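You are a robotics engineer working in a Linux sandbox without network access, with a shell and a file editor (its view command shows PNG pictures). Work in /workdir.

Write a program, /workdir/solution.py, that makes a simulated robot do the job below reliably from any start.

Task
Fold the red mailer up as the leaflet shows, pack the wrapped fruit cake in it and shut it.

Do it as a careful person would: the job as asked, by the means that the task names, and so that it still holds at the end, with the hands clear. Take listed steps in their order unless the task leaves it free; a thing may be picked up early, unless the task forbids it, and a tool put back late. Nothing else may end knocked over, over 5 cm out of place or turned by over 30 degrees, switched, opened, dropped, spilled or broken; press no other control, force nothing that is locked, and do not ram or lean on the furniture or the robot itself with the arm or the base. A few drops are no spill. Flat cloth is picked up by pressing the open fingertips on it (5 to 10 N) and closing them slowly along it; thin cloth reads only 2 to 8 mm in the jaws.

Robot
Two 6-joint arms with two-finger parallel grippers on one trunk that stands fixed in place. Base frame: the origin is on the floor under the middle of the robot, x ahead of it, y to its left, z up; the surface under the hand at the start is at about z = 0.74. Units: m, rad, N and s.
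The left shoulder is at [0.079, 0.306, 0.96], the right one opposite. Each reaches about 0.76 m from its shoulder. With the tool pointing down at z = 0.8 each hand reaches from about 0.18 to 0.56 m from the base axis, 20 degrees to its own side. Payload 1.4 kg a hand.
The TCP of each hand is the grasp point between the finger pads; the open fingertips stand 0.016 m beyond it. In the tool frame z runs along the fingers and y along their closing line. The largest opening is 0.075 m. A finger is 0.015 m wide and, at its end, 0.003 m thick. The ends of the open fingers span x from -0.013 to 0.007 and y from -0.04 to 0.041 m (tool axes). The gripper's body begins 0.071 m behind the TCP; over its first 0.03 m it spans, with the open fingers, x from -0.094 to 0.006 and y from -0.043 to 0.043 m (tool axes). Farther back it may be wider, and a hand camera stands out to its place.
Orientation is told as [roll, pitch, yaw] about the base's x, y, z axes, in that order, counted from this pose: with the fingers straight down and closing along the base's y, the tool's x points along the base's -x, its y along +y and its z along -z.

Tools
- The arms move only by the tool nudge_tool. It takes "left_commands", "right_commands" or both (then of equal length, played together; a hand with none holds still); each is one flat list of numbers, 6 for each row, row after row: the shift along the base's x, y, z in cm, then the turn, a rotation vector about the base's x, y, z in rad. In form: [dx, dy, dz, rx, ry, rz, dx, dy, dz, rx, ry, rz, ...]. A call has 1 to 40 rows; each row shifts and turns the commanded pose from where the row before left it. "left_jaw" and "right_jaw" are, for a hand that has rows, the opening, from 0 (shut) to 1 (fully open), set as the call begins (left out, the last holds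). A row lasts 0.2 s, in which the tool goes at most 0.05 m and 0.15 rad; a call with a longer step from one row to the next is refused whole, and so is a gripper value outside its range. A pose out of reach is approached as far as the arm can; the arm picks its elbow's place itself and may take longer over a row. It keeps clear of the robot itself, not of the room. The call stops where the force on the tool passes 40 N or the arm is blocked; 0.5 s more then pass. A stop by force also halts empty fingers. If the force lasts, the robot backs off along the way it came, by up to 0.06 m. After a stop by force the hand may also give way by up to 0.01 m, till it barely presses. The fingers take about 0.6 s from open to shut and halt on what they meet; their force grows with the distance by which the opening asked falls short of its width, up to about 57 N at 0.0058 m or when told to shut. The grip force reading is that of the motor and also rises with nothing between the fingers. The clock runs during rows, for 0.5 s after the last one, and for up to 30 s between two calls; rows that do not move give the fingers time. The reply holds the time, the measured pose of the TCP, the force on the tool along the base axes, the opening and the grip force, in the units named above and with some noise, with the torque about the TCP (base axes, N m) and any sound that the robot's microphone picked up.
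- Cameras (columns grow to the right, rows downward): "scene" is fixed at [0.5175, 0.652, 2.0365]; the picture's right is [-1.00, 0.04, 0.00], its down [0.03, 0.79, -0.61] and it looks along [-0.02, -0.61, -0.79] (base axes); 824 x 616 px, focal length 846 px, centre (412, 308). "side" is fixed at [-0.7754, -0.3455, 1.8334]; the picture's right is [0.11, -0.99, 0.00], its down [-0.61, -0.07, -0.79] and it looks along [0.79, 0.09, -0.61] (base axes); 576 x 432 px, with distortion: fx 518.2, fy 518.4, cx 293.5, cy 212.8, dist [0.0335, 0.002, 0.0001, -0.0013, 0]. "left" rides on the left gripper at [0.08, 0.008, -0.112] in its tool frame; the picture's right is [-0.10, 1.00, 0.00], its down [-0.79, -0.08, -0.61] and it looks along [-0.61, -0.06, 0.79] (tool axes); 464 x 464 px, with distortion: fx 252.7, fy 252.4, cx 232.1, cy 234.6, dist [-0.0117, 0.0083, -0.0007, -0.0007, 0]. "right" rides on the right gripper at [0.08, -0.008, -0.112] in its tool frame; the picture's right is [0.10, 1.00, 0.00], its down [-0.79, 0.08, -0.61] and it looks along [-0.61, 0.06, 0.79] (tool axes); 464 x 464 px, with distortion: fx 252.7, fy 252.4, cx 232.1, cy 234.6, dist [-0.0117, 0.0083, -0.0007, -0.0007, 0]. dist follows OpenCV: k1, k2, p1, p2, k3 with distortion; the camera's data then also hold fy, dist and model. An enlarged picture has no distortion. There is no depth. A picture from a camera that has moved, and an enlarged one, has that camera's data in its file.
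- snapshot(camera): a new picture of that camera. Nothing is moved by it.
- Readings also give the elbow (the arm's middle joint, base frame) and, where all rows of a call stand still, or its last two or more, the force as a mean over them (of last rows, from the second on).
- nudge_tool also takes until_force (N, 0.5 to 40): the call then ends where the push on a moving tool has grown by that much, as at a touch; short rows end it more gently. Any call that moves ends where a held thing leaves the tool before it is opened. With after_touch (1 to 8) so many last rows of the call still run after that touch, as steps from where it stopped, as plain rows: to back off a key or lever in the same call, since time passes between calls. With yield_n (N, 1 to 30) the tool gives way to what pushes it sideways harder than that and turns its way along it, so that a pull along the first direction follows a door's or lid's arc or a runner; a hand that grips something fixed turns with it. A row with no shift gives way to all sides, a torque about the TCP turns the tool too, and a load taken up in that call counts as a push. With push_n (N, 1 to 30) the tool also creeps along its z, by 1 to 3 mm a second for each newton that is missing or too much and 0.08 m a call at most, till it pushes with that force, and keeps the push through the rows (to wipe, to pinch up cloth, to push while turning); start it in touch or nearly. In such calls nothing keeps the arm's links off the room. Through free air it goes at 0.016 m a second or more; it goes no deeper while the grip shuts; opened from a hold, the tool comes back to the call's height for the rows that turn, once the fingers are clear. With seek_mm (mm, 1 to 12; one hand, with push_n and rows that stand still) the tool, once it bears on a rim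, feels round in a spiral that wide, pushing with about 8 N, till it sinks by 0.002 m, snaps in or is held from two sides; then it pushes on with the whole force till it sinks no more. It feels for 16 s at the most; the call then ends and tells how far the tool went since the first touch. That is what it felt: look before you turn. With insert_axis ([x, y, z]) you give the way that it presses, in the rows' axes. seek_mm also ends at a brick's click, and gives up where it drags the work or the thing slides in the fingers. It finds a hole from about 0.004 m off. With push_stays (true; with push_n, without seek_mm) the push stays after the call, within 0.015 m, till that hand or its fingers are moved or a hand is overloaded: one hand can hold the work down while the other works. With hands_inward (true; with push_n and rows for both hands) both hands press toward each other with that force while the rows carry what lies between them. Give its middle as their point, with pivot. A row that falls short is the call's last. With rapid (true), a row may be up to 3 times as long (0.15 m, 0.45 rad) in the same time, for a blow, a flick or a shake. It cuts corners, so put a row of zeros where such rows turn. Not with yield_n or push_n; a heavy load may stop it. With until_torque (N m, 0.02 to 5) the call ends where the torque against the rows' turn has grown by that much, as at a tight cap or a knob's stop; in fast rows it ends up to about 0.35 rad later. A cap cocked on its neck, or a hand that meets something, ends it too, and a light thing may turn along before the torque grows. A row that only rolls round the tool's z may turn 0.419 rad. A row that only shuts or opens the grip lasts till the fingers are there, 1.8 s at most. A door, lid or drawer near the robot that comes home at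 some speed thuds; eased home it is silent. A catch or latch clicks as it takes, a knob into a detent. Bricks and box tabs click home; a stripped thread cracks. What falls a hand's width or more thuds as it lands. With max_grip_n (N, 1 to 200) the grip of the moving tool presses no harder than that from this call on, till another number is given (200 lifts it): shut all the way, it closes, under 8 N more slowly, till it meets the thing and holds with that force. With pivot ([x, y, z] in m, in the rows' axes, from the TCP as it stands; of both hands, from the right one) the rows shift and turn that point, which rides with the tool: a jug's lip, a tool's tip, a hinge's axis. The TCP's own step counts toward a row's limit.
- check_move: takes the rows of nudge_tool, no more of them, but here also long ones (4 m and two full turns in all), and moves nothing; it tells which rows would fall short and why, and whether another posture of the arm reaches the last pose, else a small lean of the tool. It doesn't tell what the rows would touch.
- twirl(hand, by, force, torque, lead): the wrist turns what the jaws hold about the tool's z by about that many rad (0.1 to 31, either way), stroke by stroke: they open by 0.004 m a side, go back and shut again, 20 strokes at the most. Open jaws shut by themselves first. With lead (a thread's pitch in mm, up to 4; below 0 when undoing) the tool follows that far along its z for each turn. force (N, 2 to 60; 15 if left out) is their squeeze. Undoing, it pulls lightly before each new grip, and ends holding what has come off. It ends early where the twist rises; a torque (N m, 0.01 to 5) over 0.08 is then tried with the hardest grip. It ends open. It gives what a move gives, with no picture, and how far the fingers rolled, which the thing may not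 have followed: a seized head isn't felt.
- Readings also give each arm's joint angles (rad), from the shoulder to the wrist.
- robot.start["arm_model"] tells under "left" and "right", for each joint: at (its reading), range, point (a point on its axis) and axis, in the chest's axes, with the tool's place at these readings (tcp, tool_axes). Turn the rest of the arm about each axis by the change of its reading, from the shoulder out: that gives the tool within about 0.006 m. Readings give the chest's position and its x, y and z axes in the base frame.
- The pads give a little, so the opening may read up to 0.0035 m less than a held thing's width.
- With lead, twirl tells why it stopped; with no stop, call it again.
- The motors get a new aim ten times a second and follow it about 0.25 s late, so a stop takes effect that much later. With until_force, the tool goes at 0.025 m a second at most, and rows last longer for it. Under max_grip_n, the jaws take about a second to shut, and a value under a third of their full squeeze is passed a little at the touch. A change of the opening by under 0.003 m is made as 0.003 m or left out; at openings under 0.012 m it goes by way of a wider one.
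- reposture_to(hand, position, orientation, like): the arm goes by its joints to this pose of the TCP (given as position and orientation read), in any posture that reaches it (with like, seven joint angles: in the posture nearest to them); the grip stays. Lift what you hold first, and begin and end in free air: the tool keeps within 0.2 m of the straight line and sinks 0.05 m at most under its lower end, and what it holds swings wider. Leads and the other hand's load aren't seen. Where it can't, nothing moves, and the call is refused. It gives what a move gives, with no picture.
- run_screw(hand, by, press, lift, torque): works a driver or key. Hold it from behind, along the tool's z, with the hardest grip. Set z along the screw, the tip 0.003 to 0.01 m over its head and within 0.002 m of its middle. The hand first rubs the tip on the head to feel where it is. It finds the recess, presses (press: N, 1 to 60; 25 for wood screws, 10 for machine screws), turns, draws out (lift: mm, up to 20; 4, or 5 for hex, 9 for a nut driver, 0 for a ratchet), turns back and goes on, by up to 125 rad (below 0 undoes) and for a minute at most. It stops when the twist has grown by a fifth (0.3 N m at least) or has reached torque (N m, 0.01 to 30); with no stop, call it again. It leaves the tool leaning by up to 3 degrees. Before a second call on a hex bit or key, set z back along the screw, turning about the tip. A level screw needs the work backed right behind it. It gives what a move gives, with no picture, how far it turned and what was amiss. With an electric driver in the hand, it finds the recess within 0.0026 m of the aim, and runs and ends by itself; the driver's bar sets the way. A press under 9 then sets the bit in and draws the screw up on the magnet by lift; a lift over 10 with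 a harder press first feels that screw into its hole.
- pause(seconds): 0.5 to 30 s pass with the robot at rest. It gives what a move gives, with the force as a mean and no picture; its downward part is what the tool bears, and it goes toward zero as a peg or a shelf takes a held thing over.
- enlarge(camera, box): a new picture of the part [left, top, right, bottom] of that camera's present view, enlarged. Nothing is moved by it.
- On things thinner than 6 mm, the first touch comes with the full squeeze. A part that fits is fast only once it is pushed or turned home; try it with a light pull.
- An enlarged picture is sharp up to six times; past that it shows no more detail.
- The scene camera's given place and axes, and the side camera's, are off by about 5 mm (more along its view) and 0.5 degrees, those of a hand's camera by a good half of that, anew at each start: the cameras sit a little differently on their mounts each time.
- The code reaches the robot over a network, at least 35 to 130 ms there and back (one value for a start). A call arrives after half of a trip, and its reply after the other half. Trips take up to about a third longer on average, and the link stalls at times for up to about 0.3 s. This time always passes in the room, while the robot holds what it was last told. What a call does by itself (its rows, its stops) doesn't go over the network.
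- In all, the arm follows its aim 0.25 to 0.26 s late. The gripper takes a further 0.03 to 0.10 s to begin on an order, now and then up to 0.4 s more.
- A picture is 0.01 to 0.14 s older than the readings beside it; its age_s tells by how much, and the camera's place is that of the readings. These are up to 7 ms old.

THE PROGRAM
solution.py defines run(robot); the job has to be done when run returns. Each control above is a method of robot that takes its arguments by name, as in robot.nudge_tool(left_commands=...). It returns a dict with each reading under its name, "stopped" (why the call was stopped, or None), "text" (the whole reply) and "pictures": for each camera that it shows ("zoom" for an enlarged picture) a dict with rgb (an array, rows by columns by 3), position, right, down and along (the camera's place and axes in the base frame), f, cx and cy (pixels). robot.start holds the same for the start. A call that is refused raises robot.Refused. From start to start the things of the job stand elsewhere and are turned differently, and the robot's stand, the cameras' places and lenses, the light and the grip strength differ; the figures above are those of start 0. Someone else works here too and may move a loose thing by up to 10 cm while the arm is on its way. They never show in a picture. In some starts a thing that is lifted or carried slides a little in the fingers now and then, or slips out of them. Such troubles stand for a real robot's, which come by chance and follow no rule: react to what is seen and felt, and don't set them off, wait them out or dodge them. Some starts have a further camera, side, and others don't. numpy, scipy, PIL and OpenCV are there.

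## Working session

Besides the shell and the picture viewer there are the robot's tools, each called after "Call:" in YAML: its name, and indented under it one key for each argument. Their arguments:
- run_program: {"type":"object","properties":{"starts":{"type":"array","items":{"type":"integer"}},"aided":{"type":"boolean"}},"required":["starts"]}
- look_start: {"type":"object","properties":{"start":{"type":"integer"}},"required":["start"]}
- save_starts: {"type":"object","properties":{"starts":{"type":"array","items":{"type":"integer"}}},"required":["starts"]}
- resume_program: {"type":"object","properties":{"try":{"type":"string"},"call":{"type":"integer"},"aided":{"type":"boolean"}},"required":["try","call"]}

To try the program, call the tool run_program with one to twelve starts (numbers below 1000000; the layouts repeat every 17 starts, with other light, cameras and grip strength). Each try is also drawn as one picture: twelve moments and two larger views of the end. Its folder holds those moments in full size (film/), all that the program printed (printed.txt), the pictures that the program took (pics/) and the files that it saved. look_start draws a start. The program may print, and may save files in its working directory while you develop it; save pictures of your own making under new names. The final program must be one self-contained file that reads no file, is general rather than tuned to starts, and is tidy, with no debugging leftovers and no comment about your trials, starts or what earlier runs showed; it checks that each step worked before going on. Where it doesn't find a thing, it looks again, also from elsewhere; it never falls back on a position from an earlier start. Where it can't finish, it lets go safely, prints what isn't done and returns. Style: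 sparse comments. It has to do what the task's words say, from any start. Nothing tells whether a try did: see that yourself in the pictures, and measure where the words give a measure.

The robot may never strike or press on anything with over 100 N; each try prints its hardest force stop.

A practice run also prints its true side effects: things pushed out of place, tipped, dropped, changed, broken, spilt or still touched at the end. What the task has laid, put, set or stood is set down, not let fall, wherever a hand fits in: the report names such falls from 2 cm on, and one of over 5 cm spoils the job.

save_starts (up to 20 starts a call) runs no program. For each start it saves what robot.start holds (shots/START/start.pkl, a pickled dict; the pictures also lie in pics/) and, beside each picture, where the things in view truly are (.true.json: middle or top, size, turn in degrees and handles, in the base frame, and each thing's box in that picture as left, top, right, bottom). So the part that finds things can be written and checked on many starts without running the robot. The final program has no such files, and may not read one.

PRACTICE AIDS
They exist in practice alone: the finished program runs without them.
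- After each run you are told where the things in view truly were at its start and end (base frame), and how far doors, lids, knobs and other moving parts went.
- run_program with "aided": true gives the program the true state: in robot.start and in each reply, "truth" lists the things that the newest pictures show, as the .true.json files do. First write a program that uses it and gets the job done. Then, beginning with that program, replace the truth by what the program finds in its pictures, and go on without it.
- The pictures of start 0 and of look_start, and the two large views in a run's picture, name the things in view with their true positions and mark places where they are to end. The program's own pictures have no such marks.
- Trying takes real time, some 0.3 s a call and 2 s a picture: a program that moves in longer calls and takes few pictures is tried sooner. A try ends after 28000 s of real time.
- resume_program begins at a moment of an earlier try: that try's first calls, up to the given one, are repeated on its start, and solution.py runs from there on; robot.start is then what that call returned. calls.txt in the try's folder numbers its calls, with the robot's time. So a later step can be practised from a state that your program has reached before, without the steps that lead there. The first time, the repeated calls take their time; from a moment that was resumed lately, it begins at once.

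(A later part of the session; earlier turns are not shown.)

```bash
cd /workdir && for f in s1 s2 s3 s4 s5 s6 s7; do echo "#### $f"; cat $f.py; done
```

```text
#### s1


def unit(v):
    return np.asarray(v, float) / np.linalg.norm(v)


def at(side, x, y, z):
    return np.array([x, side * y, z], float)


def park(M, *sides):
    M.move({s: [(np.r_[M.aim[s][0][:2], max(M.aim[s][0][2], 130)], None), (at(s, -70, 230, 230), hand(s, 150))] for s in sides})


def sole(R, opening=0.0):
    """How far the lowest corner of the fingertips lies below their middle."""
    return 6 * abs(R[2, 0]) + (opening / 2 + 3) * abs(R[2, 1])


def press(M, side, x, y, R, force=22, height=CARD):
    """Comes down on the card and keeps leaning on it."""
    point = np.array([x, y, height + sole(R)])
    M.go(side, (point + 12 * Z, R))
    M.go(side, (point + 2 * Z, R), (point - force / 7 * Z, R, -force * Z), step=5, hold=1, tag='press')


def release(M, side, height=110):
    point, R, _ = M.aim[side]
    M.go(side, (point + 5 * Z, R), (point + 18 * Z, R), (np.r_[point[:2], height], R))


def front_wall(M, top=156):
    R = hand(LEFT, 90, 25)
    y = 78

    def finger(angle, force=4.2):
        angles = {'front': angle}
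        normal, along = placement('front', angles)[0][:, 2], placement('front', angles)[0][:, 0]
        if angle < 90:
            point = on('front', (-124, y, 0), angles) - (np.interp(angle, [30, 70], [-1, 4]), 0, np.interp(angle, [30, 70], [20, 14]))
        else:
            point = on('front', (-112, y, -4), angles)
        return point, turn(Y, np.interp(angle, [30, 70], [-20, 0])) @ R, push(force * (normal + along * np.interp(angle, [15, 70], [1.8, 0])))

    start, Rb, _ = finger(0, 0)
    M.move({RIGHT: [((20, -15, 70), hand(RIGHT, 180, 25))], LEFT: [((-130, y + 10, 90), Rb)]}, jaws=0, max_grip_n=200)
    press(M, RIGHT, 20, -15, hand(RIGHT, 180, 25))
    M.go(LEFT, (start + (-14, 6, 40), Rb))
    M.go(LEFT, (start + (-12, 6, 0), Rb), (start, Rb, 7 * X), step=10, hold=1, tag='edge')
    for a0, a1, n in ((3, 60, 16), (70, top, 12)):
        M.go(LEFT, *[finger(a, np.interp(a, [120, 156], [4.2, 7.5])) for a in np.linspace(a0, a1, n)], tag='arc')
    M.wait(10); M.say('held', SIDES)
    M.go(LEFT, *[finger(a, f) for a, f in ((148, 3), (140, 2), (125, 1.5), (110, 1), (95, 0), (80, 0))], tag='off')
    M.move({s: [(M.aim[s][0] + 5 * Z, None), (np.r_[M.aim[s][0][:2], 100], None)] for s in SIDES}, tag='front done')


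def drag(M, goal, yaw):
    c, psi = M.axes.T @ (np.r_[goal, 740] - M.origin), yaw - np.degrees(rotvec(M.axes)[2])
    def where(s, f, z): return turn(Z, psi * f) @ at(s, 0, 95 if s > 0 else 140, z) + c * f
    def spot(s, f, z, P=0, drag=0):
        return where(s, f, z), turn(Z, psi * f) @ hand(s, 150, 10), -P * Z + drag * unit(where(s, f + 0.01, z) - where(s, f, z))
    M.move({s: [spot(s, 0, 60), spot(s, 0, 14)] for s in SIDES}, jaws=0)
    M.move({s: [spot(s, 0, 5), spot(s, 0, 2, 8)] for s in SIDES}, step=5)
    M.move({s: [spot(s, f, 2, 8, 4) for f in np.linspace(0., 1, 10)] for s in SIDES}, hold=2, tag='dragged')
    M.move({s: [spot(s, 1, 2, 8), spot(s, 1, 5), spot(s, 1, 60)] for s in SIDES}, tag='up')
#### s2


def take_front(M, side, y, lean=0, force=35):
    """Grips the standing front wall by its faces."""
    angle = M.ang['front']
    R = turn(Y, angle - 90) @ hand(side, 90, lean)
    grip, above = (on('front', (-61.5 - r, side * y, 1.5), M.ang) for r in (24, 85))
    M.go(side, (above, R), jaws=32)
    M.go(side, (grip, R), hold=1)
    M.grip(side, 0, force)
    M.say('gripped', [side])
    return grip, R


def tilted(side, point, R, angle):
    """The pose that tips the card up about the far end of the side panel on this side."""
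    pivot, roll = at(side, 0, 238, 0), turn(X, -side * angle)
    return pivot + roll @ (point - pivot), roll @ R


def blend(x, knots, axes):
    """Tool axes part way along a list of them."""
    place = np.interp(x, knots, range(len(knots)))
    i = min(int(place), len(knots) - 2)
    return rot((place - i) * rotvec(axes[i + 1] @ axes[i].T)) @ axes[i]


UNDER_LID = hand(LEFT, 218, 56, 133)


def behind_lid(angle, moment=1.0, y=55, x=None):
    """The left fingertip on the outside of the lid, bending the back wall to this angle."""
    x = x or np.interp(angle, [20, 80, 95, 112], [280, 262, 258, 232])
    angles = {'back': angle, 'lid': min(moment, 1) * np.interp(x, [124, 260], [0, 11])}
    point = on('lid', (x, y, np.interp(angle, [20, 80, 112], [-20, -14, -3])), angles)
    R = blend(angle, [50, 90, 115, 145], [UNDER_LID, hand(LEFT, 160, 50, 115), hand(LEFT, 105, 14, 70), hand(LEFT, 120, 10, 150)])
    return point, R, moment * 270 / (x - 61.5) * placement('lid', angles)[0][:, 2]


def lift_back_wall(M):
    M.go(LEFT, ((100, 150, 110), hand(LEFT, 180, 40, 133)), ((275, 125, 70), UNDER_LID), ((275, 125, 16), UNDER_LID), jaws=0)
    grip, R = take_front(M, RIGHT, 45)
    M.go(RIGHT, tilted(RIGHT, grip, R, 7), hold=2, tag='tilt')
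    M.go(LEFT, ((280, 68, 16), UNDER_LID), step=25, tag='under')
    M.go(RIGHT, (grip, R), step=10, tag='lowered')
    R = turn(Y, 4) @ hand(RIGHT, 90)
    M.go(RIGHT, ((-64, -45, 14), R), jaws=62)
    M.go(RIGHT, ((-64, -45, 7), R), ((-64, -45, 2), R, push(-22 * Z, 32 * X)), step=5, hold=1, tag='pinned')
    M.go(LEFT, *[behind_lid(a) for a in np.linspace(10, 95, 12)], tag='arc')
    M.wait(3)
    M.go(LEFT, *[behind_lid(a, f) for a, f in ((85, 0.8), (70, 0.4), (55, 0), (35, 0))], tag='back')
    release(M, RIGHT)


def crease_back_wall(M, top=156):
    start = M.ang['back'] - 6
    R = hand(RIGHT, 170, 8)
    M.move({RIGHT: [((0, -205, 100), R)], LEFT: [behind_lid(start, 0, 170)]}, jaws=0, max_grip_n=200)
    press(M, RIGHT, 0, -205, R)
    M.go(LEFT, behind_lid(start, 0), tag='under')
    M.go(LEFT, *[behind_lid(a, np.interp(a, [start, 100], [0, 1])) for a in np.linspace(start, 122, 10)], tag='arc')
    slide = [behind_lid(122, 0.8, x=x) for x in (200, 170, 140, 113)]
    M.go(LEFT, *slide, step=15, tag='slid')
    M.go(LEFT, *[behind_lid(a, np.interp(a, [122, top], [0.9, 1.45]), x=113) for a in np.linspace(126, top, 6)], tag='pressed')
    M.wait(10); M.say('held', SIDES)
    M.go(LEFT, *[behind_lid(a, 0.6, x=113) for a in (148, 140, 130)], *slide[::-1],
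         *[behind_lid(a, np.interp(a, [90, 140], [0, 1])) for a in (122, 114, 106, 100, 94, 88, 82, 78)], tag='off')
    M.go(LEFT, behind_lid(78, 0, 170))
    release(M, RIGHT)
    M.say('back done')
#### s3


def on_ear(M, side, wall, angle, moment=1.0):
    """A fingertip on the outside of an ear, bending it to this angle."""
    ear, sign = (f'{wall} ear', side), 1 if wall == 'back' else -1
    angles = {**M.ang, ear: angle}
    if wall == 'back':
        R = blend(angle, [0, 70, 140], [hand(side, 200, 54, 108), hand(side, 208, 54, 118), hand(side, 222, 54, 138)])
        height = np.interp(angle, [30, 100], [26, 32])
    else:
        R, height = hand(side, 242, 12, 125), 34
    point = on(ear, (sign * (61.5 + height), side * 141, -4), angles)
    return point, R, moment * 2.1 * placement(ear, angles)[0][:, 2]


def hold_flat(M):
    R = hand(RIGHT, 170, 8)
    M.go(RIGHT, ((0, -205, 100), R), jaws=0, max_grip_n=200)
    press(M, RIGHT, 0, -205, R)


def fold_ear(M, side, wall, top=150):
    start, R, _ = on_ear(M, side, wall, 0, 0)
    room = 20 + 0.8 * max(0, -M.ang.get((f'{wall} ear', side), 0))
    if wall == 'back':
        start = start + room * X
        M.go(side, (at(side, 30, 195, 110), R), (at(side, start[0], 178, 70), R), (at(side, start[0], 160, 35), R), (start, R), tag='at ear')
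    else:
        start = start - (room + 8) * X
        M.go(side, (np.r_[start[:2], 100], R), (start, R), tag='at ear')
    M.go(side, *[on_ear(M, side, wall, a, np.interp(a, [-10, 10], [0, 1])) for a in np.linspace(-10, top, 12)], tag='ear')
    M.wait(6)
    path = [on_ear(M, side, wall, a, np.interp(a, [85, top], [0, 1])) for a in np.linspace(top - 10, 70, 6)]
    point, R, _ = path[-1]
    M.go(side, *path, (point - 75 * R[:, 2], R), tag='off')


def square_walls(M):
    """Pushes both walls upright again."""
    R = hand(LEFT, 100, 15, 160)
    low, high = (on('front', (-104, 80, -6), {'front': a}) for a in (50, 95))
    M.go(LEFT, (np.r_[low[:2], 100], R), (low, R))
    M.go(LEFT, (high, R, 2 * X), hold=12, step=15, tag='squared')
    M.go(LEFT, (low, R), (np.r_[low[:2], 110], R), ((0, 210, 170), hand(LEFT, 170, 40, 120)), behind_lid(58, 0, 175), behind_lid(58, 0), tag='behind')
    M.go(LEFT, *[behind_lid(a, 0.3) for a in (70, 84, 97)], hold=12, tag='squared')
    M.go(LEFT, behind_lid(85, 0), step=8)
    M.go(LEFT, behind_lid(72, 0), behind_lid(72, 0, 180), tag='off')
#### s4


def inside(side):
    return hand(side, 180, 24, 180)


def hold_floor(M, side):
    M.go(side, ((-35, side * 62, 110), inside(side)), ((-22, side * 62, 45), inside(side)), jaws=0, max_grip_n=200)
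    press(M, side, -10, side * 62, inside(side), 12)


def leave_floor(M, side):
    point, R, _ = M.aim[side]
    M.go(side, (point + 5 * Z, R), (point + (-10, 0, 45), R), (point + (-25, 0, 110), R))


def crease_side(M, side, top=64):
    """Rolls the mailer over the foot of a side wall, so that the table bends that wall up."""
    grip, R = take_front(M, side, 68, -12, 200)
    hinge, upright = at(side, 0, 108.2, 0), turn(Y, 90 - M.ang['front'])
    foot = np.array([-61.5, 0, 1.5])
    grip, R = foot + upright @ (grip - foot), upright @ R

    def rolled(angle, moment):
        roll = turn(X, -side * angle)
        point = hinge + roll @ (grip - hinge)
        return point, roll @ R, push(-4 * Z, hinge - point + 30 * -X * 0) * (1, 1, 1, 1, 0, 0) + np.r_[0, 0, 0, -side * 0.17 * moment, 0, 0]

    M.go(side, rolled(0, 0), tag='upright')
    for a0, a1 in ((8, 30), (38, top)):
        M.go(side, *[rolled(a, 1) for a in np.linspace(a0, a1, 4)], tag='rolled')
    M.wait(8)
    M.go(side, *[rolled(a, a > 40) for a in np.linspace(top - 8, 0, 8)], (grip, R), tag='back')
    M.grip(side, 30)
    M.go(side, (grip + 75 * Z, R), tag='let go')


def roll_path(side):
    """The inner fingertip's way over the top of a side wall, with the force it needs."""
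    for a in (25, 35, 47, 60, 75, 88):
        s, c = np.sin(np.radians(a)), np.cos(np.radians(a))
        yield at(side, -8, 108 + 125 * c + np.interp(a, [25, 35, 60], [14, 0, 4]), 125 * s - 20), 1.3 * (a > 30) * at(side, 0, -1, c)
    for a in (0, 20, 40, 60, 80, 100, 115):
        s, c = np.sin(np.radians(a)), np.cos(np.radians(a))
        yield at(side, -8, 106 - 41 * s + 3 * c, 66 + 41 * c + 3 * s), 3.7 * at(side, 0, -c, -s)


def roll_side(M, side, gap=48):
    R, half = inside(side), at(side, 0, gap / 2 + 1.5, 0)
    path = []
    for i, (point, force) in enumerate(roll_path(side)):
        lean = turn(X, -side * np.interp(i, [2, 6], [25, 0]))
        path.append((point + lean @ half, lean @ R, push(force, -lean @ half)))
    M.go(side, (np.r_[path[0][0][:2], 130], path[0][1]), path[0], jaws=gap, tag='outside')
    M.go(side, *path[1:], step=20, tag='roll')
    for w, z in ((44, 35), (37, 22), (29, 17)):
        M.go(side, (at(side, -8, 110.5 - w / 2, z), R), jaws=w, tag='close')
    M.go(-side, (M.aim[-side][0] + 14 * Z, None))
    M.go(side, (at(side, -8, 104, 19), R), jaws=0, max_grip_n=55, hold=4, tag='squeeze'); st(M, side)
    M.go(side, (at(side, -8, 105, 19), R), jaws=0, max_grip_n=5, hold=3, tag='ease'); st(M, side)
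    M.go(side, (at(side, -8, 105, 11), R, -6 * Z), step=2, hold=2, tag='slide'); st(M, side)
    M.go(side, (at(side, -8, 105, 12), R), (at(side, -8, 105, 90), R), jaws=26, max_grip_n=200, tag='up'); st(M, side)
    M.go(side, (at(side, -3, 102.5, 80), R), jaws=0, hold=2)
    M.go(side, (at(side, -3, 102.5, 69), R), (at(side, -3, 102.5, 67), R, -11 * Z), step=5, hold=2, tag='click'); st(M, side)
    M.go(side, (at(side, -3, 102.5, 72), R), (at(side, -25, 102.5, 120), R), tag='off')


def st(M, s):
    a = M.ang; print('   %.1f %.1f %.1f' % tuple(a.get((k, s), 0) for k in ('outer', 'rim', 'inner')), 'tab', f1(on(('inner', s), (32, s * 242, 1.5), a)))
#### s5


def pack_cake(M, side, lean=20, depth=20):
    for height in (110, 45, 45, 45, 45, 0):
        centre, yaw = M.axes.T @ (M.cake[0] - M.origin), M.cake[1] - np.degrees(rotvec(M.axes)[2])
        boom = side * (yaw + 180)
        R, grip = hand(side, boom, lean, boom), np.r_[centre[:2], depth]
        M.go(side, (grip + (-height / 3, 0, height), R), jaws=JAWS, step=20); print(M.cake)
    M.grip(side, 0, 5, hold=8); M.say('grip', [side])
    weight = 3.5 * Z
    down = turn(Y, -11) @ hand(side, 90, lean)
    spot = np.array([5, 0, CARD + depth + 5.5])
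    M.go(side, (grip + (-20, 0, 80), R, weight), step=20, tag='lifted'); print(M.cake)
    M.go(side, (at(side, -25, 200, 130), down, weight), (spot + (-14, 0, 95), down, weight), step=25, hold=2, tag='over'); print(M.axes.T @ (M.cake[0] - M.origin), M.cake[1:])
    M.go(side, (spot + (-3, 0, 20), down, weight), step=15, hold=1, tag='in'); print(M.axes.T @ (M.cake[0] - M.origin), M.cake[1:])
    M.go(side, (spot, down), step=6, hold=1, tag='down'); print(M.axes.T @ (M.cake[0] - M.origin), M.cake[1:])
    M.look((0, 0, 80), 300, 'side')
    M.grip(side, 64, hold=3); M.say('open', [side])
    M.go(side, (spot + (-16, 0, 110), down), tag='out'); print(M.axes.T @ (M.cake[0] - M.origin), M.cake[1:])
#### s6


def on_wing(M, side, angle, moment=1.0):
    """A fingertip on the outside of a lid wing, bending it to this angle."""
    wing = ('wing', side)
    angles = {**M.ang, wing: angle, 'lid': 8 * moment * np.cos(np.radians(angle))}
    R = blend(angle, [0, 70], [hand(side, 228, 42, 122), hand(side, 232, 34, 122)])
    return on(wing, (180, side * 139, -5), angles), R, moment * 3.5 * placement(wing, angles)[0][:, 2]


def fold_wing(M, side, top=152):
    grip, held = take_front(M, -side, 45, 25)
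    M.go(-side, (grip, held, -8 * Z), tag='holding')
    start, R, _ = on_wing(M, side, 0, 0)
    M.go(side, (at(side, 10, 190, 140), R), (at(side, 78, 172, 122), R), (start + 11 * X, R), jaws=0, tag='at wing')
    for a0, a1 in ((0, 60), (75, top)):
        M.go(side, *[on_wing(M, side, a, min(1, a / 12)) for a in np.linspace(a0, a1, 6)], tag='wing')
    M.wait(8); M.say('held', SIDES)
    path = [on_wing(M, side, a, np.interp(a, [85, top], [0, 1])) for a in np.linspace(top - 10, 70, 6)]
    point, R, _ = path[-1]
    M.go(side, *path, (at(side, -20, 190, 150), R), tag='off')
    M.go(-side, (grip, held))
    M.grip(-side, 26)
    M.go(-side, (grip - 75 * held[:, 2], held), tag='let go')
#### s7


def hold_rim(M, side):
    R = hand(side, 180, 34, 100)
    M.go(side, (at(side, -20, 150, 130), R), (at(side, 0, 112, 90), R), jaws=0, max_grip_n=200)
    press(M, side, 0, side * 105, R, 24, 66.5)


def flap_grip(side, lid, flap, strain=0.0):
    """The tuck flap's free edge between the fingers."""
    angles = {'back': 90, 'lid': lid, 'flap': flap}
    into, across = -at(side, *heading(18)), -side * Z
    R = placement('flap', angles)[0] @ np.c_[np.cross(across, into), across, into]
    return on('flap', at(side, 268, 55, 1.5), angles), R, strain * np.r_[-3.6 * placement('lid', angles)[0][:, 2], -0.2 * Y]


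def crease_flap(M, side, top=114):
    grip, R, _ = flap_grip(side, M.ang.get('lid', 0), 20)
    M.go(side, (at(side, -20, 130, 250), R), (grip - 45 * R[:, 2], R), jaws=64, tag='over flap')
    M.go(side, (grip, R), hold=1)
    M.grip(side, 0, 35); M.say('gripped', [side])
    M.go(side, *[flap_grip(side, *w) for w in ((-5, 50, 0.6), (-12, 75, 1), (-24, 95, 1), (-36, top, 1))], hold=2, tag='creased')
    M.wait(5)
    M.go(side, *[flap_grip(side, *w) for w in ((-27, 100, 0.6), (-15, 80, 0.2), (0, 62, -0.3), (12, 60, -0.3), (0, 60, 0))], step=20, tag='relaxed')
    M.grip(side, 50)
    grip, R, _ = M.aim[side]
    M.go(side, (grip - 55 * R[:, 2], R), tag='let go')


def on_lid(side, angle, moment=1.0):
    """A fingertip on the outside of the lid."""
    angles = {'back': 90, 'lid': angle}
    point = on('lid', at(side, 226, -15, np.interp(angle, [0, 30], [-15, -4.5])), angles)
    return point, hand(side, 90, 32, 130), moment * 2.8 * placement('lid', angles)[0][:, 2]


def on_flap(side, lid, flap, strain=1.0, reach=31):
    """A fingertip on the outside of the tuck flap, with the force that holds flap and lid at these angles."""
    angles = {'back': 90, 'lid': lid, 'flap': flap}
    along, _, normal = placement('flap', angles)[0].T
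    square = 5 * (flap - 57) / reach
    drag = (7 * (lid - 46) - square * (reach + 119 * np.cos(np.radians(flap)))) / 119
    return on('flap', at(side, 243.6 + reach, -15, -4.5), angles), hand(side, 90, 32, 130), strain * (square * normal + drag * along)


def shut(M, side):
    hold_rim(M, -side)
    crease_flap(M, side)
    start, R, _ = on_lid(side, min(0, M.ang.get('lid', 0)) - 5, 0)
    M.go(side, ((20, side * 20, 250), R), ((start[0] - 10, start[1], 228), R), (start, R), jaws=0, max_grip_n=200, tag='behind')
    for a0, a1 in ((0, 30), (38, 62), (68, 85)):
        M.go(side, *[on_lid(side, a, min(1, a / 10)) for a in np.linspace(a0, a1, 5)], step=25, tag='lid')
    M.wait(8)
    M.go(side, *[on_lid(side, a, 0) for a in (75, 60, 45, 35)], step=15, tag='eased')
    lid, flap = M.ang.get('lid', 50), M.ang.get('flap', 60)
    start, R, _ = on_flap(side, lid, flap, 0)
    M.go(side, (start + (-8, 0, 30), R), (start + (-4, 0, 10), R))
    M.go(side, (start, R), step=15, tag='on flap')
    spot, H, down = M.aim[-side]
    for way in ((60, 70), (64, 80), (61, 90), (57, 100), (57, 108), (64, 108), (72, 105)):
        path = [on_flap(side, *way)]
        M.move({side: path, -side: [(spot, H, down[:3] - 0.5 * path[-1][2][0] * X)]}, step=6, hold=1)
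        Q, t = placement('flap', M.ang); print(way, '%.0f %.0f' % (M.ang.get('lid', 0), M.ang.get('flap', 0)), f1(Q.T @ (M.tip(side)[0] - t) - (243.6, 0, 0)), f0(M.tip(side)[0] - M.aim[side][0]), f1(path[0][2]))
    M.look((0, 0, 60), 300, 'side')
    point = M.aim[side][0]
    M.move({side: [(point + (-3, 0, 0), R), (point + (-16, 0, 6), R)], -side: [(spot, H, down)]}, step=5, tag='eased')
    M.go(side, (at(side, -75, 0, 135), R), tag='off')
    M.go(side, (at(side, -35, 0, 135), R), (at(side, -45, 0, 74), R, -2 * Z), step=10, tag='down')
    release(M, -side, 130)
    M.go(side, (at(side, -48, 0, 69), R, -8 * Z), step=5, tag='shut')
    M.wait(10)
    M.go(side, (at(side, -48, 0, 74), R), (at(side, -48, 0, 87), R), step=2, tag='eased')
    M.go(side, (at(side, -70, 60, 160), R), tag='up')
    M.wait(10); M.say('end')
```

```bash
cd /workdir && for f in p1 t7 t8 ik lays fake t5 col; do echo "#### $f"; cat $f.py; done; cat b.sh
```

```text
#### p1


def spaced(outline, step=7.0):
    corners = np.array(outline, float)
    return np.vstack([np.linspace(a, b, int(np.linalg.norm(b - a) / step) + 1, endpoint=False)
                      for a, b in zip(corners, np.roll(corners, -1, 0))])


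def level(points, height):
    return np.c_[points, np.full(len(points), height)]


FACES = {name: [level(spaced(panel[3]), z) for z in (0, CARD / 2, CARD)] for name, panel in PANELS.items()}


def mailer_faces(angles):
    faces = []
    for name, layers in FACES.items():
        R, t = placement(name, angles)
        faces += [layer @ R.T + t for layer in layers]
    return faces


def cake_slice(height, inset):
    x, y, corner = 75 - inset, 27.5 - inset, 4
    return level(spaced(symmetric([(-x, y - corner), (corner - x, y), (x - corner, y), (x, y - corner)]), 4), height)


CAKE = [cake_slice(*layer) for layer in ((1, 3), (5, 0), (12, 0), (19, 0), (26, 0), (33, 0), (37.5, 4))]


def laid(points, pose):
    """Points of a thing that lies on the table at (x, y, yaw), in the base frame."""
    return points @ turn(Z, pose[2]).T + (pose[0], pose[1], TABLE)


def sample(image, pixels):
    """Bilinear lookup; NaN outside the picture."""
    return ndimage.map_coordinates(image, [pixels[..., 1], pixels[..., 0]], order=1, cval=np.nan)


class View:
    """A hand camera's picture, sorted by colour at twice its size."""

    def __init__(self, picture, arm, joints, opening):
        self.arm, self.joints = arm, joints
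        self.focal = 2 * np.array([picture['f'], picture.get('fy', picture['f'])])
        self.centre = 2 * np.array([picture['cx'], picture['cy']]) + SHIFT
        self.lens = picture.get('dist', [0] * 5)
        self.rgb = cv2.resize(cv2.GaussianBlur(picture['rgb'].astype(np.float32), (0, 0), 0.6), None, fx=2, fy=2)
        self.place()
        r, g, b = cv2.split(self.rgb / (self.rgb.sum(2, keepdims=True) + 20))
        self.own = self.gripper(opening)
        dark = (self.rgb.max(2) < 90) & (np.abs(r - b) < 0.09) & (r > b - 0.01) & (g < r + 0.02)
        self.hidden = self.own | (cv2.dilate(cv2.erode(dark.astype(np.uint8), None, iterations=3), None, iterations=6) > 0)
        self.green = (g - r > 0.07) & (g - b > 0.05)
        self.cream = (g - b > 0.045) & (r - g < 0.9 * (g - b)) & (r > g) & (r - b < 0.26)
        self.masks = {'mailer': r - 2 * g + b > 0.2, 'cake': self.green | self.cream}
        self.fields = {}

    def place(self):
        self.position, self.axes = self.arm.camera(self.joints)

    def project(self, points):
        local = (points - self.position) @ self.axes
        x, y = np.moveaxis(np.clip(local[..., :2] / np.maximum(local[..., 2:], 5), -2, 2), -1, 0)
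        k1, k2, p1, p2, _ = self.lens
        square = x * x + y * y
        gain = 1 + k1 * square + k2 * square ** 2 + 2 * (p1 * y + p2 * x)
        return np.stack([x * gain + p2 * square, y * gain + p1 * square], -1) * self.focal + self.centre

    def draw(self, outlines):
        mask = np.zeros(self.rgb.shape[:2], np.uint8)
        for pixels in outlines:
            cv2.fillPoly(mask, [np.int32(pixels * 16)], 1, shift=4)
        return mask

    def gripper(self, opening):
        tcp, R = self.arm.chain(self.joints + self.arm.offsets)[:2]
        finger = np.array([(6, 0, 16), (6, 3, 16), (-6, 3, 16), (-6, 0, 16), (6, 0, -62), (6, 32, -62), (-50, 32, -45), (-95, 0, -47)])
        body = np.array([(x, y, z) for x in (-94, 10) for y in (-72, 72) for z in (-58, -125)])
        parts = [(finger + (0, opening / 2, 0)) * (1, s, 1) for s in SIDES] + [body]
        hulls = [cv2.convexHull(np.float32(self.project(tcp + part @ R.T)))[:, 0] for part in parts]
        return cv2.dilate(self.draw(hulls), None, iterations=16) > 0

    def distance(self, thing):
        """Signed distance to the thing's edge in the picture, NaN where a gripper hides it."""
        if thing not in self.fields:
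            inside = cv2.morphologyEx(self.masks[thing].astype(np.uint8), cv2.MORPH_CLOSE, np.ones((7, 7)))
            inside = cv2.morphologyEx(inside, cv2.MORPH_OPEN, np.ones((3, 3))) > 0
            away = [cv2.distanceTransform(np.uint8(~part | self.hidden), cv2.DIST_L2, 5) for part in (inside, ~inside)]
            field = np.clip(np.where(inside, 0.5 - away[1], away[0] - 0.5), -200, 200)
            self.fields[thing] = np.where(self.hidden, np.nan, cv2.GaussianBlur(field, (0, 0), 1))
        return self.fields[thing]

    def contour(self, faces):
        """Which points of the faces lie on their common silhouette."""
        outlines = [self.project(face) for face in faces]
        filled = cv2.morphologyEx(self.draw(outlines), cv2.MORPH_CLOSE, np.ones((7, 7)))
        return sample(cv2.erode(filled, None).astype(np.float32), np.vstack(outlines)) < 0.6

    def mismatch(self, thing, faces):
        """Pixels where the picture and the faces clearly disagree, and pixels where both show the thing."""
        field, drawn = self.distance(thing), self.draw([self.project(face) for face in faces])
        near, core = cv2.dilate(drawn, None, iterations=40) > 0, cv2.erode(drawn, None, iterations=6) > 0
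        extra = near & (cv2.dilate(drawn, None, iterations=6) == 0) & (field < -3)
        return extra.sum() + (core & (field > 5)).sum(), (core & (field < 0)).sum()


def fit(views, thing, shape, guess, spread, scales=(24, 16, 10, 6, 4, 3, 2, 1.5, 1.5)):
    """Moves a shape's parameters until its silhouettes lie on the thing's edges; also tells how many points do."""
    x, spread = np.array(guess, float), np.array(spread, float)
    for scale in scales:
        faces = shape(x)
        rims = [view.contour(faces) for view in views]

        def errors(values):
            points = np.vstack(shape(values))
            return np.concatenate([sample(v.distance(thing), v.project(points[rim])) for v, rim in zip(views, rims)])

        for _ in range(2):
            error = errors(x)
            slopes = np.array([(errors(x + 0.02 * step) - error) / 0.02 for step in np.diag(spread)]).T
            seen = np.isfinite(slopes).all(1)
            error, slopes = error[seen], slopes[seen]
            weighted = slopes.T / (scale ** 2 + error ** 2) / 8
            x -= spread * np.linalg.solve(weighted @ slopes + np.eye(len(x)), weighted @ error + (x - guess) / spread)
    return x, int((np.abs(error) < 3).sum()), len(error)
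#### t7
import pickle,time
exec(open('k1.py').read()); exec(open('p1.py').read())
from mont import mont; from lays import *
def show(v,faces,thing='mailer'):
    im=np.clip(v.rgb[...,::-1],0,255).astype('u1').copy(); im[v.hidden]=im[v.hidden]*0.6+(90,0,0)
    if faces is not None:
        for p in v.project(np.vstack(faces)[v.contour(faces)]): cv2.circle(im,(int(p[0]),int(p[1])),2,(0,255,0),-1)
    return im
def floating(faces,pose):
    def shape(x):
        R=turn(Z,pose[2])@rot(np.radians(x[3:])); return [f@R.T+np.r_[pose[:2],TABLE]+x[:3] for f in faces]
    return shape
if __name__=='__main__':
    FL=mailer_faces({}); ims=[]
    for i in range(17):
        st=pickle.load(open(f'shots/{i}/start.pkl','rb')); A=Arm(st,RIGHT)
        v=View(st['pictures']['right'],A,np.array(st['right_joint angles'])[JOINTS],75); pose=(*LAY[i][0],LAY[i][1])
        t=time.time(); x,n,m=fit([v],'mailer',floating(FL,pose),np.zeros(6),[25,25,15,4,4,4])
        print(i,A.eye.round(1),x.round(1),n,m,v.mismatch('mailer',floating(FL,pose)(x)),round(time.time()-t,1)); ims.append(show(v,floating(FL,pose)(x)))
    cv2.imwrite('v/m.png',cv2.resize(np.vstack([np.hstack(ims[k:k+4]) for k in (0,4,8,12)]),None,fx=.45,fy=.45,interpolation=cv2.INTER_AREA))
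#### t8
exec(open('t5.py').read()); exec(open('p1.py').read()); from lays import *
import sys
def cover(side,p,R):
    q=AR[side].solve(np.r_[0,0,740]+p,R)
    if q is None: print('unreachable',side,p); return None
    return View(st['pictures'][NAME[side]],AR[side],q,0),round(np.degrees(AR[side].margin(q)))
G=np.stack(np.meshgrid(np.arange(950,50,-5),np.arange(650,-700,-5),indexing='ij'),-1); G3=np.dstack([G,G[...,0]*0+740])
SURVEY={RIGHT:[((300,-170,290),(180,8,180)),((400,-220,290),(170,35,170)),((380,-170,290),(105,25,110)),((300,-120,290),(215,25,215))],
 LEFT:[((300,110,290),(180,8,180)),((420,150,290),(165,35,165)),((370,110,290),(105,25,110)),((380,300,290),(195,25,195))]}
ims=[]
for s in SIDES:
    for p,h in SURVEY[s]:
        v,m=cover(s,np.array(p,float),hand(s,*h)); vis=sample(v.own.astype('f4'),v.project(G3))<.5
        im=np.dstack([vis*120]*3).astype('u1'); fr=[]
        for b,psi,c,yaw in LAY:
            P=laid(np.vstack([f for f in mailer_faces({})]),(*b,psi)); fr.append((sample(v.own.astype('f4'),v.project(P))<.5).mean())
            cv2.circle(im,((650-c[1])//5,(950-c[0])//5),2,(0,255,0),-1); cv2.circle(im,((650-b[1])//5,(950-b[0])//5),2,(0,0,255),-1)
        for i,(ue,vc,lu,lv) in enumerate(ROOM):
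            if i!=11:
                for u,w,col in ((ue,vc,(255,255,0)),(lu,lv,(255,0,255))): cv2.circle(im,(int(650-(w-u)/1.414)//5,int(950-(u+w)/1.414)//5),2,col,-1)
        print(s,p,h,m,v.position.round(),'blank seen %.2f %.2f'%(min(fr),np.median(fr))); ims.append(im)
cv2.imwrite('v/m.png',np.vstack([np.hstack(ims[:4]),np.hstack(ims[4:])]))
#### ik
import pickle,numpy as np
exec(open('k1.py').read())
st=pickle.load(open('shots/2/start.pkl','rb'))
AR={s:Arm(st,s) for s in SIDES}
def marg(side,p,R,org=(385,50)):
    a=AR[side]; q=a.solve(np.r_[org,740]+np.array(p,float),R)
    return -9 if q is None else round(np.degrees(a.margin(q)))
def qq(side,p,R,org=(385,50)):
    a=AR[side]; a2=a.limits.copy(); a.limits=a2*0+[-9,9]; q=a.solve(np.r_[org,740]+np.array(p,float),R); a.limits=a2
    return None if q is None else np.round(np.degrees(q))
def qp(side,p,R,org=(385,50),psi=0):
    T=turn(Z,psi); return qq(side,T@np.array(p,float),T@R,org)
def mp(side,p,R,org=(385,50),psi=0):
    T=turn(Z,psi); return marg(side,T@np.array(p,float),T@R,org)
POSES=[((x,y),psi) for x in (378,402) for y in (-50,85) for psi in (-10,8)]
def worst(side,p,R): return min(mp(side,p,R,o,psi) for o,psi in POSES)
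#### lays
LAY=[((430,-214),-18,(595,74),165),((358,-214),-53,(609,-36),161),((370,-65),-27,(632,167),20),((341,-158),-76,(635,112),115),((393,-225),-47,(688,-159),73),((300,-205),-46,(687,44),-79),((331,-74),-28,(676,14),-59),((331,-106),-77,(541,62),173),((315,-165),-41,(610,103),-93),((348,-250),-14,(607,118),-55),((370,-122),-16,(666,137),6),((434,-155),-28,(615,187),133),((383,39),-51,(694,6),-96),((450,-54),-75,(561,253),-61),((388,-13),-22,(745,204),-23),((429,-88),-44,(598,229),130),((302,-111),-35,(535,40),-85)]
ROOM=[(200,710,735,-30),(200,665,630,-90),(93,763,440,-10),(200,770,660,0),(250,710,610,-70),(195,710,665,-50),(160,840,620,50),(115,665,600,-70),(155,710,565,-55),(196,718,750,-20),(210,738,640,-40),(305,410,700,-350),(120,835,430,40),(88,811,620,70),(145,860,500,100),(90,810,565,70),(100,725,500,-55)]
#### fake
"""dry run of solution.py with ideal arms: python3 fake.py START"""
from lib0 import *
import sys,runpy,os,copy
class Refused(Exception): pass
class Fake:
    Refused=Refused
    def __init__(s,i):
        s.start=pickle.load(open(f'/workdir/shots/{i}/start.pkl','rb')); s.arm={h:Arm(s.start,h) for h in ('left','right')}
        s.r={k:v for k,v in s.start.items() if k not in('pictures','arm_model')}; s.r['truth']=[]; s.r['text']=''; s.r['stopped']=None
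        s.cmd={h:pose(s.r,h) for h in s.arm}; s.q={h:joints(s.r,h) for h in s.arm}; s.n=0
    def nudge_tool(s,**k):
        s.n+=1
        for h in s.arm:
            rows=np.reshape(k.get(h+'_commands',[]),(-1,6)); assert len(rows)<=40
            for w in rows:
                if np.linalg.norm(w[:3])>5 or np.linalg.norm(w[3:])>0.15: raise Refused('long row')
                p,R=s.cmd[h]; s.cmd[h]=(p+w[:3]/100,rot(w[3:])@R); s.q[h],e=s.arm[h].ik(*s.cmd[h],s.q[h])
                if e>0.001: print('FAKE: unreachable',h,s.n,e)
            p,R=s.cmd[h]; s.r[h+'_position']=list(p); s.r[h+'_orientation']=list(Ro.from_matrix(R@DOWN).as_euler('xyz'))
            q=np.zeros(7); q[IDX]=s.q[h]; s.r[h+'_joint angles']=list(q)
            if h+'_jaw' in k: s.r[h+'_opening']=max(k[h+'_jaw']*0.075,0.065 if 'max_grip_n' in k else 0)
        return dict(s.r)
    def pause(s,**k): return dict(s.r)
    def enlarge(s,**k): return {'pictures':{'zoom':s.start['pictures']['scene']}}
    def snapshot(s,camera): return {'pictures':{camera:s.start['pictures'][camera]}}
os.makedirs('/tmp/fk',exist_ok=True); os.chdir('/tmp/fk')
runpy.run_path('/workdir/solution.py')['run'](Fake(int(sys.argv[1]) if sys.argv[1:] else 2))
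#### t5
exec(open('ik.py').read()); exec(open('col.py').read())
for f in ('s1.py','s2.py','s3.py','s4.py'): exec(open(f).read())
TRAY={'front':89,'back':89,**{(w+' ear',s):89.5 for w in ('front','back') for s in SIDES},**{(k,s):a for s in SIDES for k,a in (('outer',90),('rim',81),('inner',99))}}
#### col
"""clearances of the hand from the card; exec after k1"""
def hand_points(w=0.0):
    P=[]
    for z in np.r_[np.arange(16,-62,-3.0)]:
        t=np.interp(-z,[-16,10,48,62],[3,7,25,27]); x0=np.interp(-z,[-16,30,47],[-6,-50,-95])
        for x in np.linspace(x0,6,max(3,int((6-x0)/4))):
            for sg in (1,-1):
                for y in (w/2,w/2+t): P.append((x,sg*y,z))
    hy=max(43,w/2+30)
    for x in np.linspace(-94,6,21):
        for y in np.linspace(-hy,hy,19):
            for z in (-62,-72,-82): P.append((x,y,z))
    for z in np.arange(-82,-190,-6):
        for a in np.arange(0,6.28,0.25): P.append((-44+32*np.cos(a),32*np.sin(a),z))
    for x in np.arange(-15,100,5):
        for y in (-18,0,18) if x>65 else (-6,6):
            for z in (-97,-111,-125): P.append((x,y,z))
    return np.array(P)-(0,0,16)
BALL=np.array([v for v in np.random.RandomState(0).randn(160,3)]); BALL/=np.linalg.norm(BALL,axis=1)[:,None]
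def wrist_points(side,p,R,orgs=((385,-50),(385,85))):
    o=[np.zeros((0,3))]
    for org in orgs:
        q=AR[side].solve(np.r_[org,740]+np.array(p,float),R)
        if q is None: continue
        P=AR[side].chain(q)[2]-np.r_[org,740]
        o+=[P[4]+52*BALL,P[3]+45*BALL,P[5]+40*BALL,P[3]*.75+P[2]*.25+38*BALL]
    return np.vstack(o)
def sn(k): return k if isinstance(k,str) else 'RL'[k[1]>0]+' '+k[0]
def poly_dist(Q,poly):
    poly=np.array(poly,float); a=poly; b=np.roll(poly,-1,0); d=b-a
    t=np.clip(((Q[:,None]-a)*d).sum(2)/np.maximum((d*d).sum(1),1e-9),0,1); D=np.linalg.norm(Q[:,None]-a-t[...,None]*d,axis=2).min(1)
    cr=((a[:,1]>Q[:,None,1])!=(b[:,1]>Q[:,None,1]))&(Q[:,None,0]<a[:,0]+(Q[:,None,1]-a[:,1])*d[:,0]/np.where(d[:,1]==0,1e-9,d[:,1]))
    return np.where(cr.sum(1)%2==1,0,D)
def clear(point,R,angles,w=0,lim=10,org=(385,50),other=None,side=1):
    H=hand_points(w); W=H@R.T+point; o=[]
    V=wrist_points(side,point,R); W=np.vstack([W,V]); H=np.vstack([H,0*V-999])
    for k in PANELS:
        Q,t=placement(k,angles); L=(W-t)@Q; near=np.abs(L[:,2]-1.5)<lim+2
        if not near.any(): continue
        d=np.hypot(poly_dist(L[near,:2],PANELS[k][3]),np.maximum(np.abs(L[near,2]-1.5)-1.5,0)); i=d.argmin()
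        if d[i]<lim:
            up=-H[near][d<d[i]+0.7,2]; o.append('%s %.0f@%d-%d'%(sn(k),d[i],up.min(),up.max()))
    if W[:,2].min()<lim: o.append('table %.0f@%d'%(W[:,2].min(),-H[W[:,2].argmin(),2]))
    B=W[H[:,0]>-900]+np.r_[org,0]; d=np.hypot(np.maximum(B[:,0]-170,0),np.maximum(np.abs(B[:,2]-100)-25,0)).min()
    if d<lim+10: o.append('shelf %.0f'%d)
    if other is not None:
        from scipy.spatial import cKDTree
        d=cKDTree(hand_points(other[2] if len(other)>2 else 0)@other[1].T+other[0]).query(W)[0].min()
        if d<40: o.append('OTHER %.0f'%d)
    return '; '.join(o)
def reach(side,p,R): return worst(side,p,R)
from scipy.spatial import cKDTree
def card_cloud(angles,keys):
    P=[]
    for k in keys:
        poly=np.array(PANELS[k][3],float); lo,hi=poly.min(0),poly.max(0)
        G=np.stack(np.meshgrid(np.arange(lo[0],hi[0],3.),np.arange(lo[1],hi[1],3.)),-1).reshape(-1,2); G=G[poly_dist(G,poly)==0]
        E=np.vstack([np.linspace(a,b,int(np.linalg.norm(a-b)/2)+2) for a,b in zip(poly,np.roll(poly,-1,0))])
        G=np.vstack([G,E]); P.append(on(k,np.c_[G,np.full(len(G),1.5)],angles))
    return np.vstack(P)
def candidates(booms=range(45,271,15),leans=(0,12,24,34,44,54,62),step=20):
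    return [(b,l,t) for b in booms for l in leans for t in (range(0,360,step) if l else [90])]
def best_path(side,way,w=0,cands=None,smooth=0.06,want=16,extra=None,free=22,wt=4):
    """way: list of (point, angles, target panels, other hand or None)"""
    C=cands or candidates(); RS=np.array([hand(side,*c) for c in C]); H=hand_points(w); H=H[np.r_[np.arange(0,len(H),4)]]; up=-H[:,2]
    cost=[]
    for n,(p,angles,target,other) in enumerate(way):
        T=cKDTree(card_cloud(angles,[k for k in PANELS if k not in target])); T2=cKDTree(card_cloud(angles,target)) if target else None
        T3=cKDTree(hand_points(other[2] if len(other)>2 else 0)@other[1].T+other[0]) if other else None
        c=np.full(len(C),1e3)
        for i,R in enumerate(RS):
            W=H@R.T+p
            if W[up>8,2].min()<3: continue
            m=99
            for o,psi in POSES[::-1]:
                m=min(m,mp(side,p,R,o,psi))
                if m<5: break
            if m<5: continue
            need=np.minimum(want,4+up*0.25)
            v=max(0,(need-T.query(W,distance_upper_bound=30)[0]+1.5).max())**2/8+max(0,18-m)**2/30+max(0,(need-W[:,2]).max())**2/8
            if T2: v+=max(0,(np.minimum(want,wt+(up-free)*0.2)-T2.query(W,distance_upper_bound=30)[0]+1.5)[up>free].max())**2/6
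            if T3: v+=max(0,30-T3.query(W,distance_upper_bound=40)[0].min())**2/30
            v+=max(0,20-np.hypot(np.maximum(W[:,0]+375-170,0),np.maximum(np.abs(W[:,2]-100)-25,0)).min())**2/10
            V=wrist_points(side,p,R)[::2]; v+=max(0,want-min(T.query(V,distance_upper_bound=30)[0].min(),T2.query(V,distance_upper_bound=30)[0].min() if T2 else 99))**2/8
            c[i]=v+C[i][1]*0.004+(extra(n,R) if extra else 0)
        cost.append(c)
    q=Rotation.from_matrix(RS).as_quat(); D=(2*np.degrees(np.arccos(np.clip(np.abs(q@q.T),0,1)))*smooth)**2/3
    acc=cost[0]; back=[]
    for c in cost[1:]:
        S=acc[:,None]+D; back.append(S.argmin(0)); acc=S.min(0)+c
    i=acc.argmin(); out=[i]
    for b in back[::-1]: i=b[i]; out.append(i)
    out=out[::-1]
    for i,c,(p,angles,target,other) in zip(out,cost,way): print(np.round(p),C[i],'cost %.1f'%c[i],'reach',reach(side,p,RS[i]),clear(p,RS[i],angles,w,lim=14,other=other,side=side))
    return [C[i] for i in out]
cat k1.py st2.py dev.py "$@" > solution.py
```

```bash
cd /workdir && cat x3.py; echo; cat x1.py x2.py x4.py | head -80; cat calfit.py | head -60; sed -i 's/^def st(M, s)/def stt(M, s)/; s/; st(M, side)/; stt(M, side)/' s4.py && python3 t8.py
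```

```text
def run(robot):
    M = Dev(robot, (370, -50), 0)
    M.rebase((391, 66), -8)
    if not hasattr(M, 'box'): M.ang.update(back=90, front=89)
    M.go(LEFT, (at(LEFT, -40, 190, 170), hand(LEFT, 140, 30, 110)))
    shut(M, LEFT)



def run(robot):
    M = Dev(robot, (370, -50), 0)
    park(M, LEFT, RIGHT)
    c = np.array([632 - 370, 167 + 50, 14.]); R = hand(LEFT, 200, 30, 200)
    M.go(LEFT, (c + 80 * Z, R), (c, R), jaws=JAWS, hold=2)
    M.grip(LEFT, 0, 5, hold=8)
    d = np.array([250, 410, 14.]); R2 = hand(LEFT, 180, 30, 180)
    M.go(LEFT, (c + 25 * Z, R, 3.5 * Z), (d + 25 * Z, R2, 3.5 * Z), step=20, hold=1, tag='carry'); print(M.cake)
    M.go(LEFT, (d, R2), step=8, hold=1, tag='down')
    M.grip(LEFT, JAWS); M.go(LEFT, (d + 90 * Z, R2)); print(M.cake)
    for k in range(2):
        M.rebase(); drag(M, (385, 81), 0)
    M.rebase((385, 81), 0); print(M.origin)
    front_wall(M)


def run(robot):
    M = Dev(robot, (370, -50), 0)
    M.rebase((390, 69), -6); M.ang.setdefault('front', 81); M.ang.setdefault('back', 35)
    crease_back_wall(M)


def run(robot):
    M = Dev(robot, (370, -50), 0)
    M.rebase((392, 68), -7); M.ang.setdefault('front', 81); M.ang.setdefault('back', 81)
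    s = LEFT
    p, R, _ = under_side(s, 0)
    M.go(LEFT, ((60, 240, 150), hand(LEFT, 180, 45, 110)), (p + (0, 50, 60), R), (p + (0, 50, 0), R))
    hold_floor(M, -s)
    M.go(s, (p, R), tag='under')
    M.go(s, *[under_side(s, a) for a in np.linspace(10, 88, 8)], tag='raised')
    M.wait(3)
    M.go(s, *[under_side(s, a, f) for a, f in ((75, .6), (60, .3), (45, 0), (30, 0))], (at(s, -12, 270, 70), R), (at(s, -12, 260, 130), inside(s)), tag='off')
    roll_side(M, s)
    M.go(s, (at(s, -8, 105, 26), None), jaws=30, hold=4, tag='let go')
    M.go(s, (at(s, -30, 105, 110), None), tag='up')
    leave_floor(M, -s)
    M.look((0, 60, 40), 200)
from lib0 import *
np.set_printoptions(precision=1,suppress=True,linewidth=200)
res=pickle.load(open('cal2.pkl','rb')); s=pickle.load(open('shots/2/start.pkl','rb'))
for h in ('right','left'):
    A=Arm(s,h); rows=[];b=[]; prev=None
    for hh,q,p,R,dp,dr in res:
        if hh!=h: continue
        J=A.jac(q); M=np.zeros((6,6)); M[:3,:3]=R; M[3:,3:]=R
        W=np.diag([1,1,1,.2,.2,.2])
        print(' dq',np.degrees(np.linalg.solve(J,np.r_[dp,dr])), 'dir',None if prev is None else np.sign(np.round(q-prev,2))); prev=q
        rows.append(W@np.c_[J,M]); b.append(W@np.r_[dp,dr])
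    Am=np.vstack(rows); b=np.concatenate(b); L=np.diag([.001/.05]*6+[.001/.003]*3+[.001/.006]*3)
    x=np.linalg.lstsq(np.vstack([Am,L]),np.r_[b,np.zeros(12)],rcond=None)[0]
    print(h,np.degrees(x[:6]),x[6:9]*1000,np.degrees(x[9:])); print((b-Am@x).reshape(-1,6)*[1000,1000,1000,286,286,286])
1 (300, 110, 290) (180, 8, 180) 2 [ 203.  118. 1145.] blank seen 0.51 0.76
1 (420, 150, 290) (165, 35, 165) 37 [ 288.  194. 1088.] blank seen 0.21 0.42
1 (370, 110, 290) (105, 25, 110) 16 [ 341.  233. 1112.] blank seen 0.79 0.87
1 (380, 300, 290) (195, 25, 195) 23 [ 255.  275. 1112.] blank seen 0.00 0.02
-1 (300, -170, 290) (180, 8, 180) 4 [ 202. -178. 1146.] blank seen 0.75 0.80
-1 (400, -220, 290) (170, 35, 170) 37 [ 264. -252. 1089.] blank seen 0.21 0.44
-1 (380, -170, 290) (105, 25, 110) 13 [ 351. -294. 1112.] blank seen 0.28 0.49
-1 (300, -120, 290) (215, 25, 215) 2 [ 191.  -54. 1112.] blank seen 0.50 0.72
```

View /workdir/v/m.png

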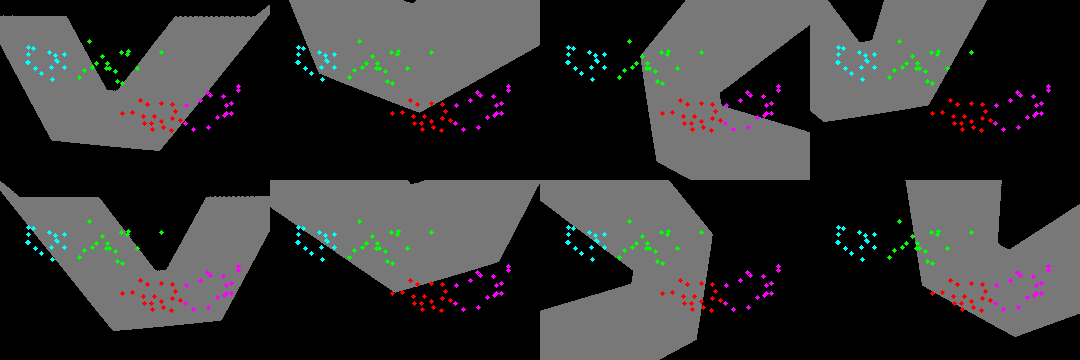

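View /workdir/start0/pics/000_scene.png

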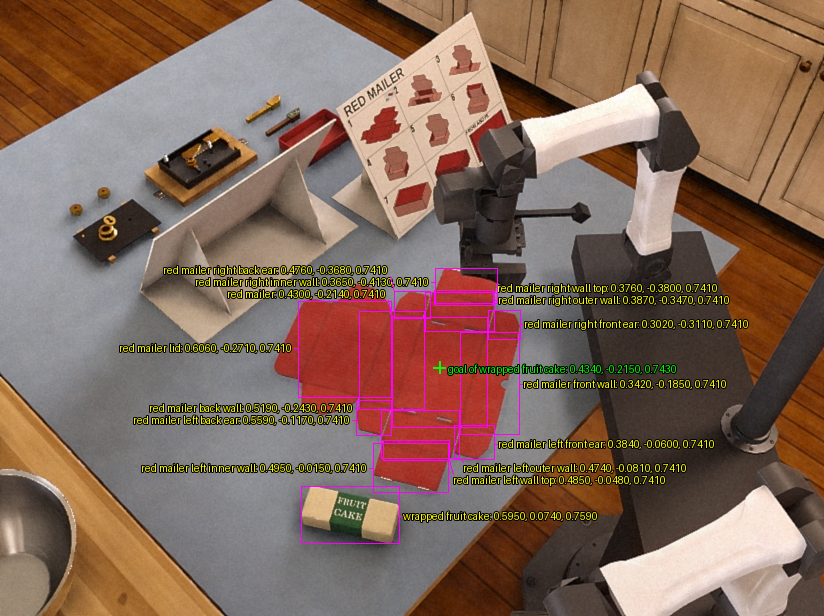

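```bash
cd /workdir && python3 -c "
import pickle
L=pickle.load(open('runs/005_start2/log.pkl','rb')); print(type(L),len(L)); x=L[0]; print(type(x), [type(a) for a in x] if not isinstance(x,dict) else x.keys())
for a in x:
    if isinstance(a,dict): print(a.keys())
"; ls runs/064_start2 runs/005_start2; cat mont.py; nproc; free -g | head -2
```

```text
<class 'tuple'> 2
<class 'list'> [<class 'tuple'>, <class 'tuple'>, <class 'tuple'>, <class 'tuple'>, <class 'tuple'>]
runs/005_start2:
calls.txt
film
film.png
log.pkl
pics
printed.txt
solution.py

runs/064_start2:
calls.txt
film
film.png
pics
printed.txt
solution.py
import cv2,glob,sys,numpy as np
def mont(files,out,cols=3,w=600,label=True):
    ims=[]
    for f in files:
        im=cv2.imread(f) if isinstance(f,str) else f
        s=min(w/im.shape[1],w*0.75/im.shape[0]) if im.shape[0]!=im.shape[1] else w*0.75/im.shape[0]
        im=cv2.resize(im,None,fx=s,fy=s,interpolation=cv2.INTER_AREA if s<1 else cv2.INTER_CUBIC)
        c=np.zeros((int(w*.75)+1,w+1,3),np.uint8); c[:im.shape[0],:im.shape[1]]=im
        if label and isinstance(f,str): cv2.putText(c,f.split('/')[-1][:-4],(3,14),0,0.5,(0,255,255),1)
        ims.append(c)
    while len(ims)%cols: ims.append(ims[0]*0)
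    cv2.imwrite(out,np.vstack([np.hstack(ims[i:i+cols]) for i in range(0,len(ims),cols)]))
if __name__=='__main__':
    mont(sys.argv[3:],'v/m.png',int(sys.argv[1]),int(sys.argv[2]))
2
               total        used        free      shared  buff/cache   available
Mem:               3           0           3           0           0           3
```

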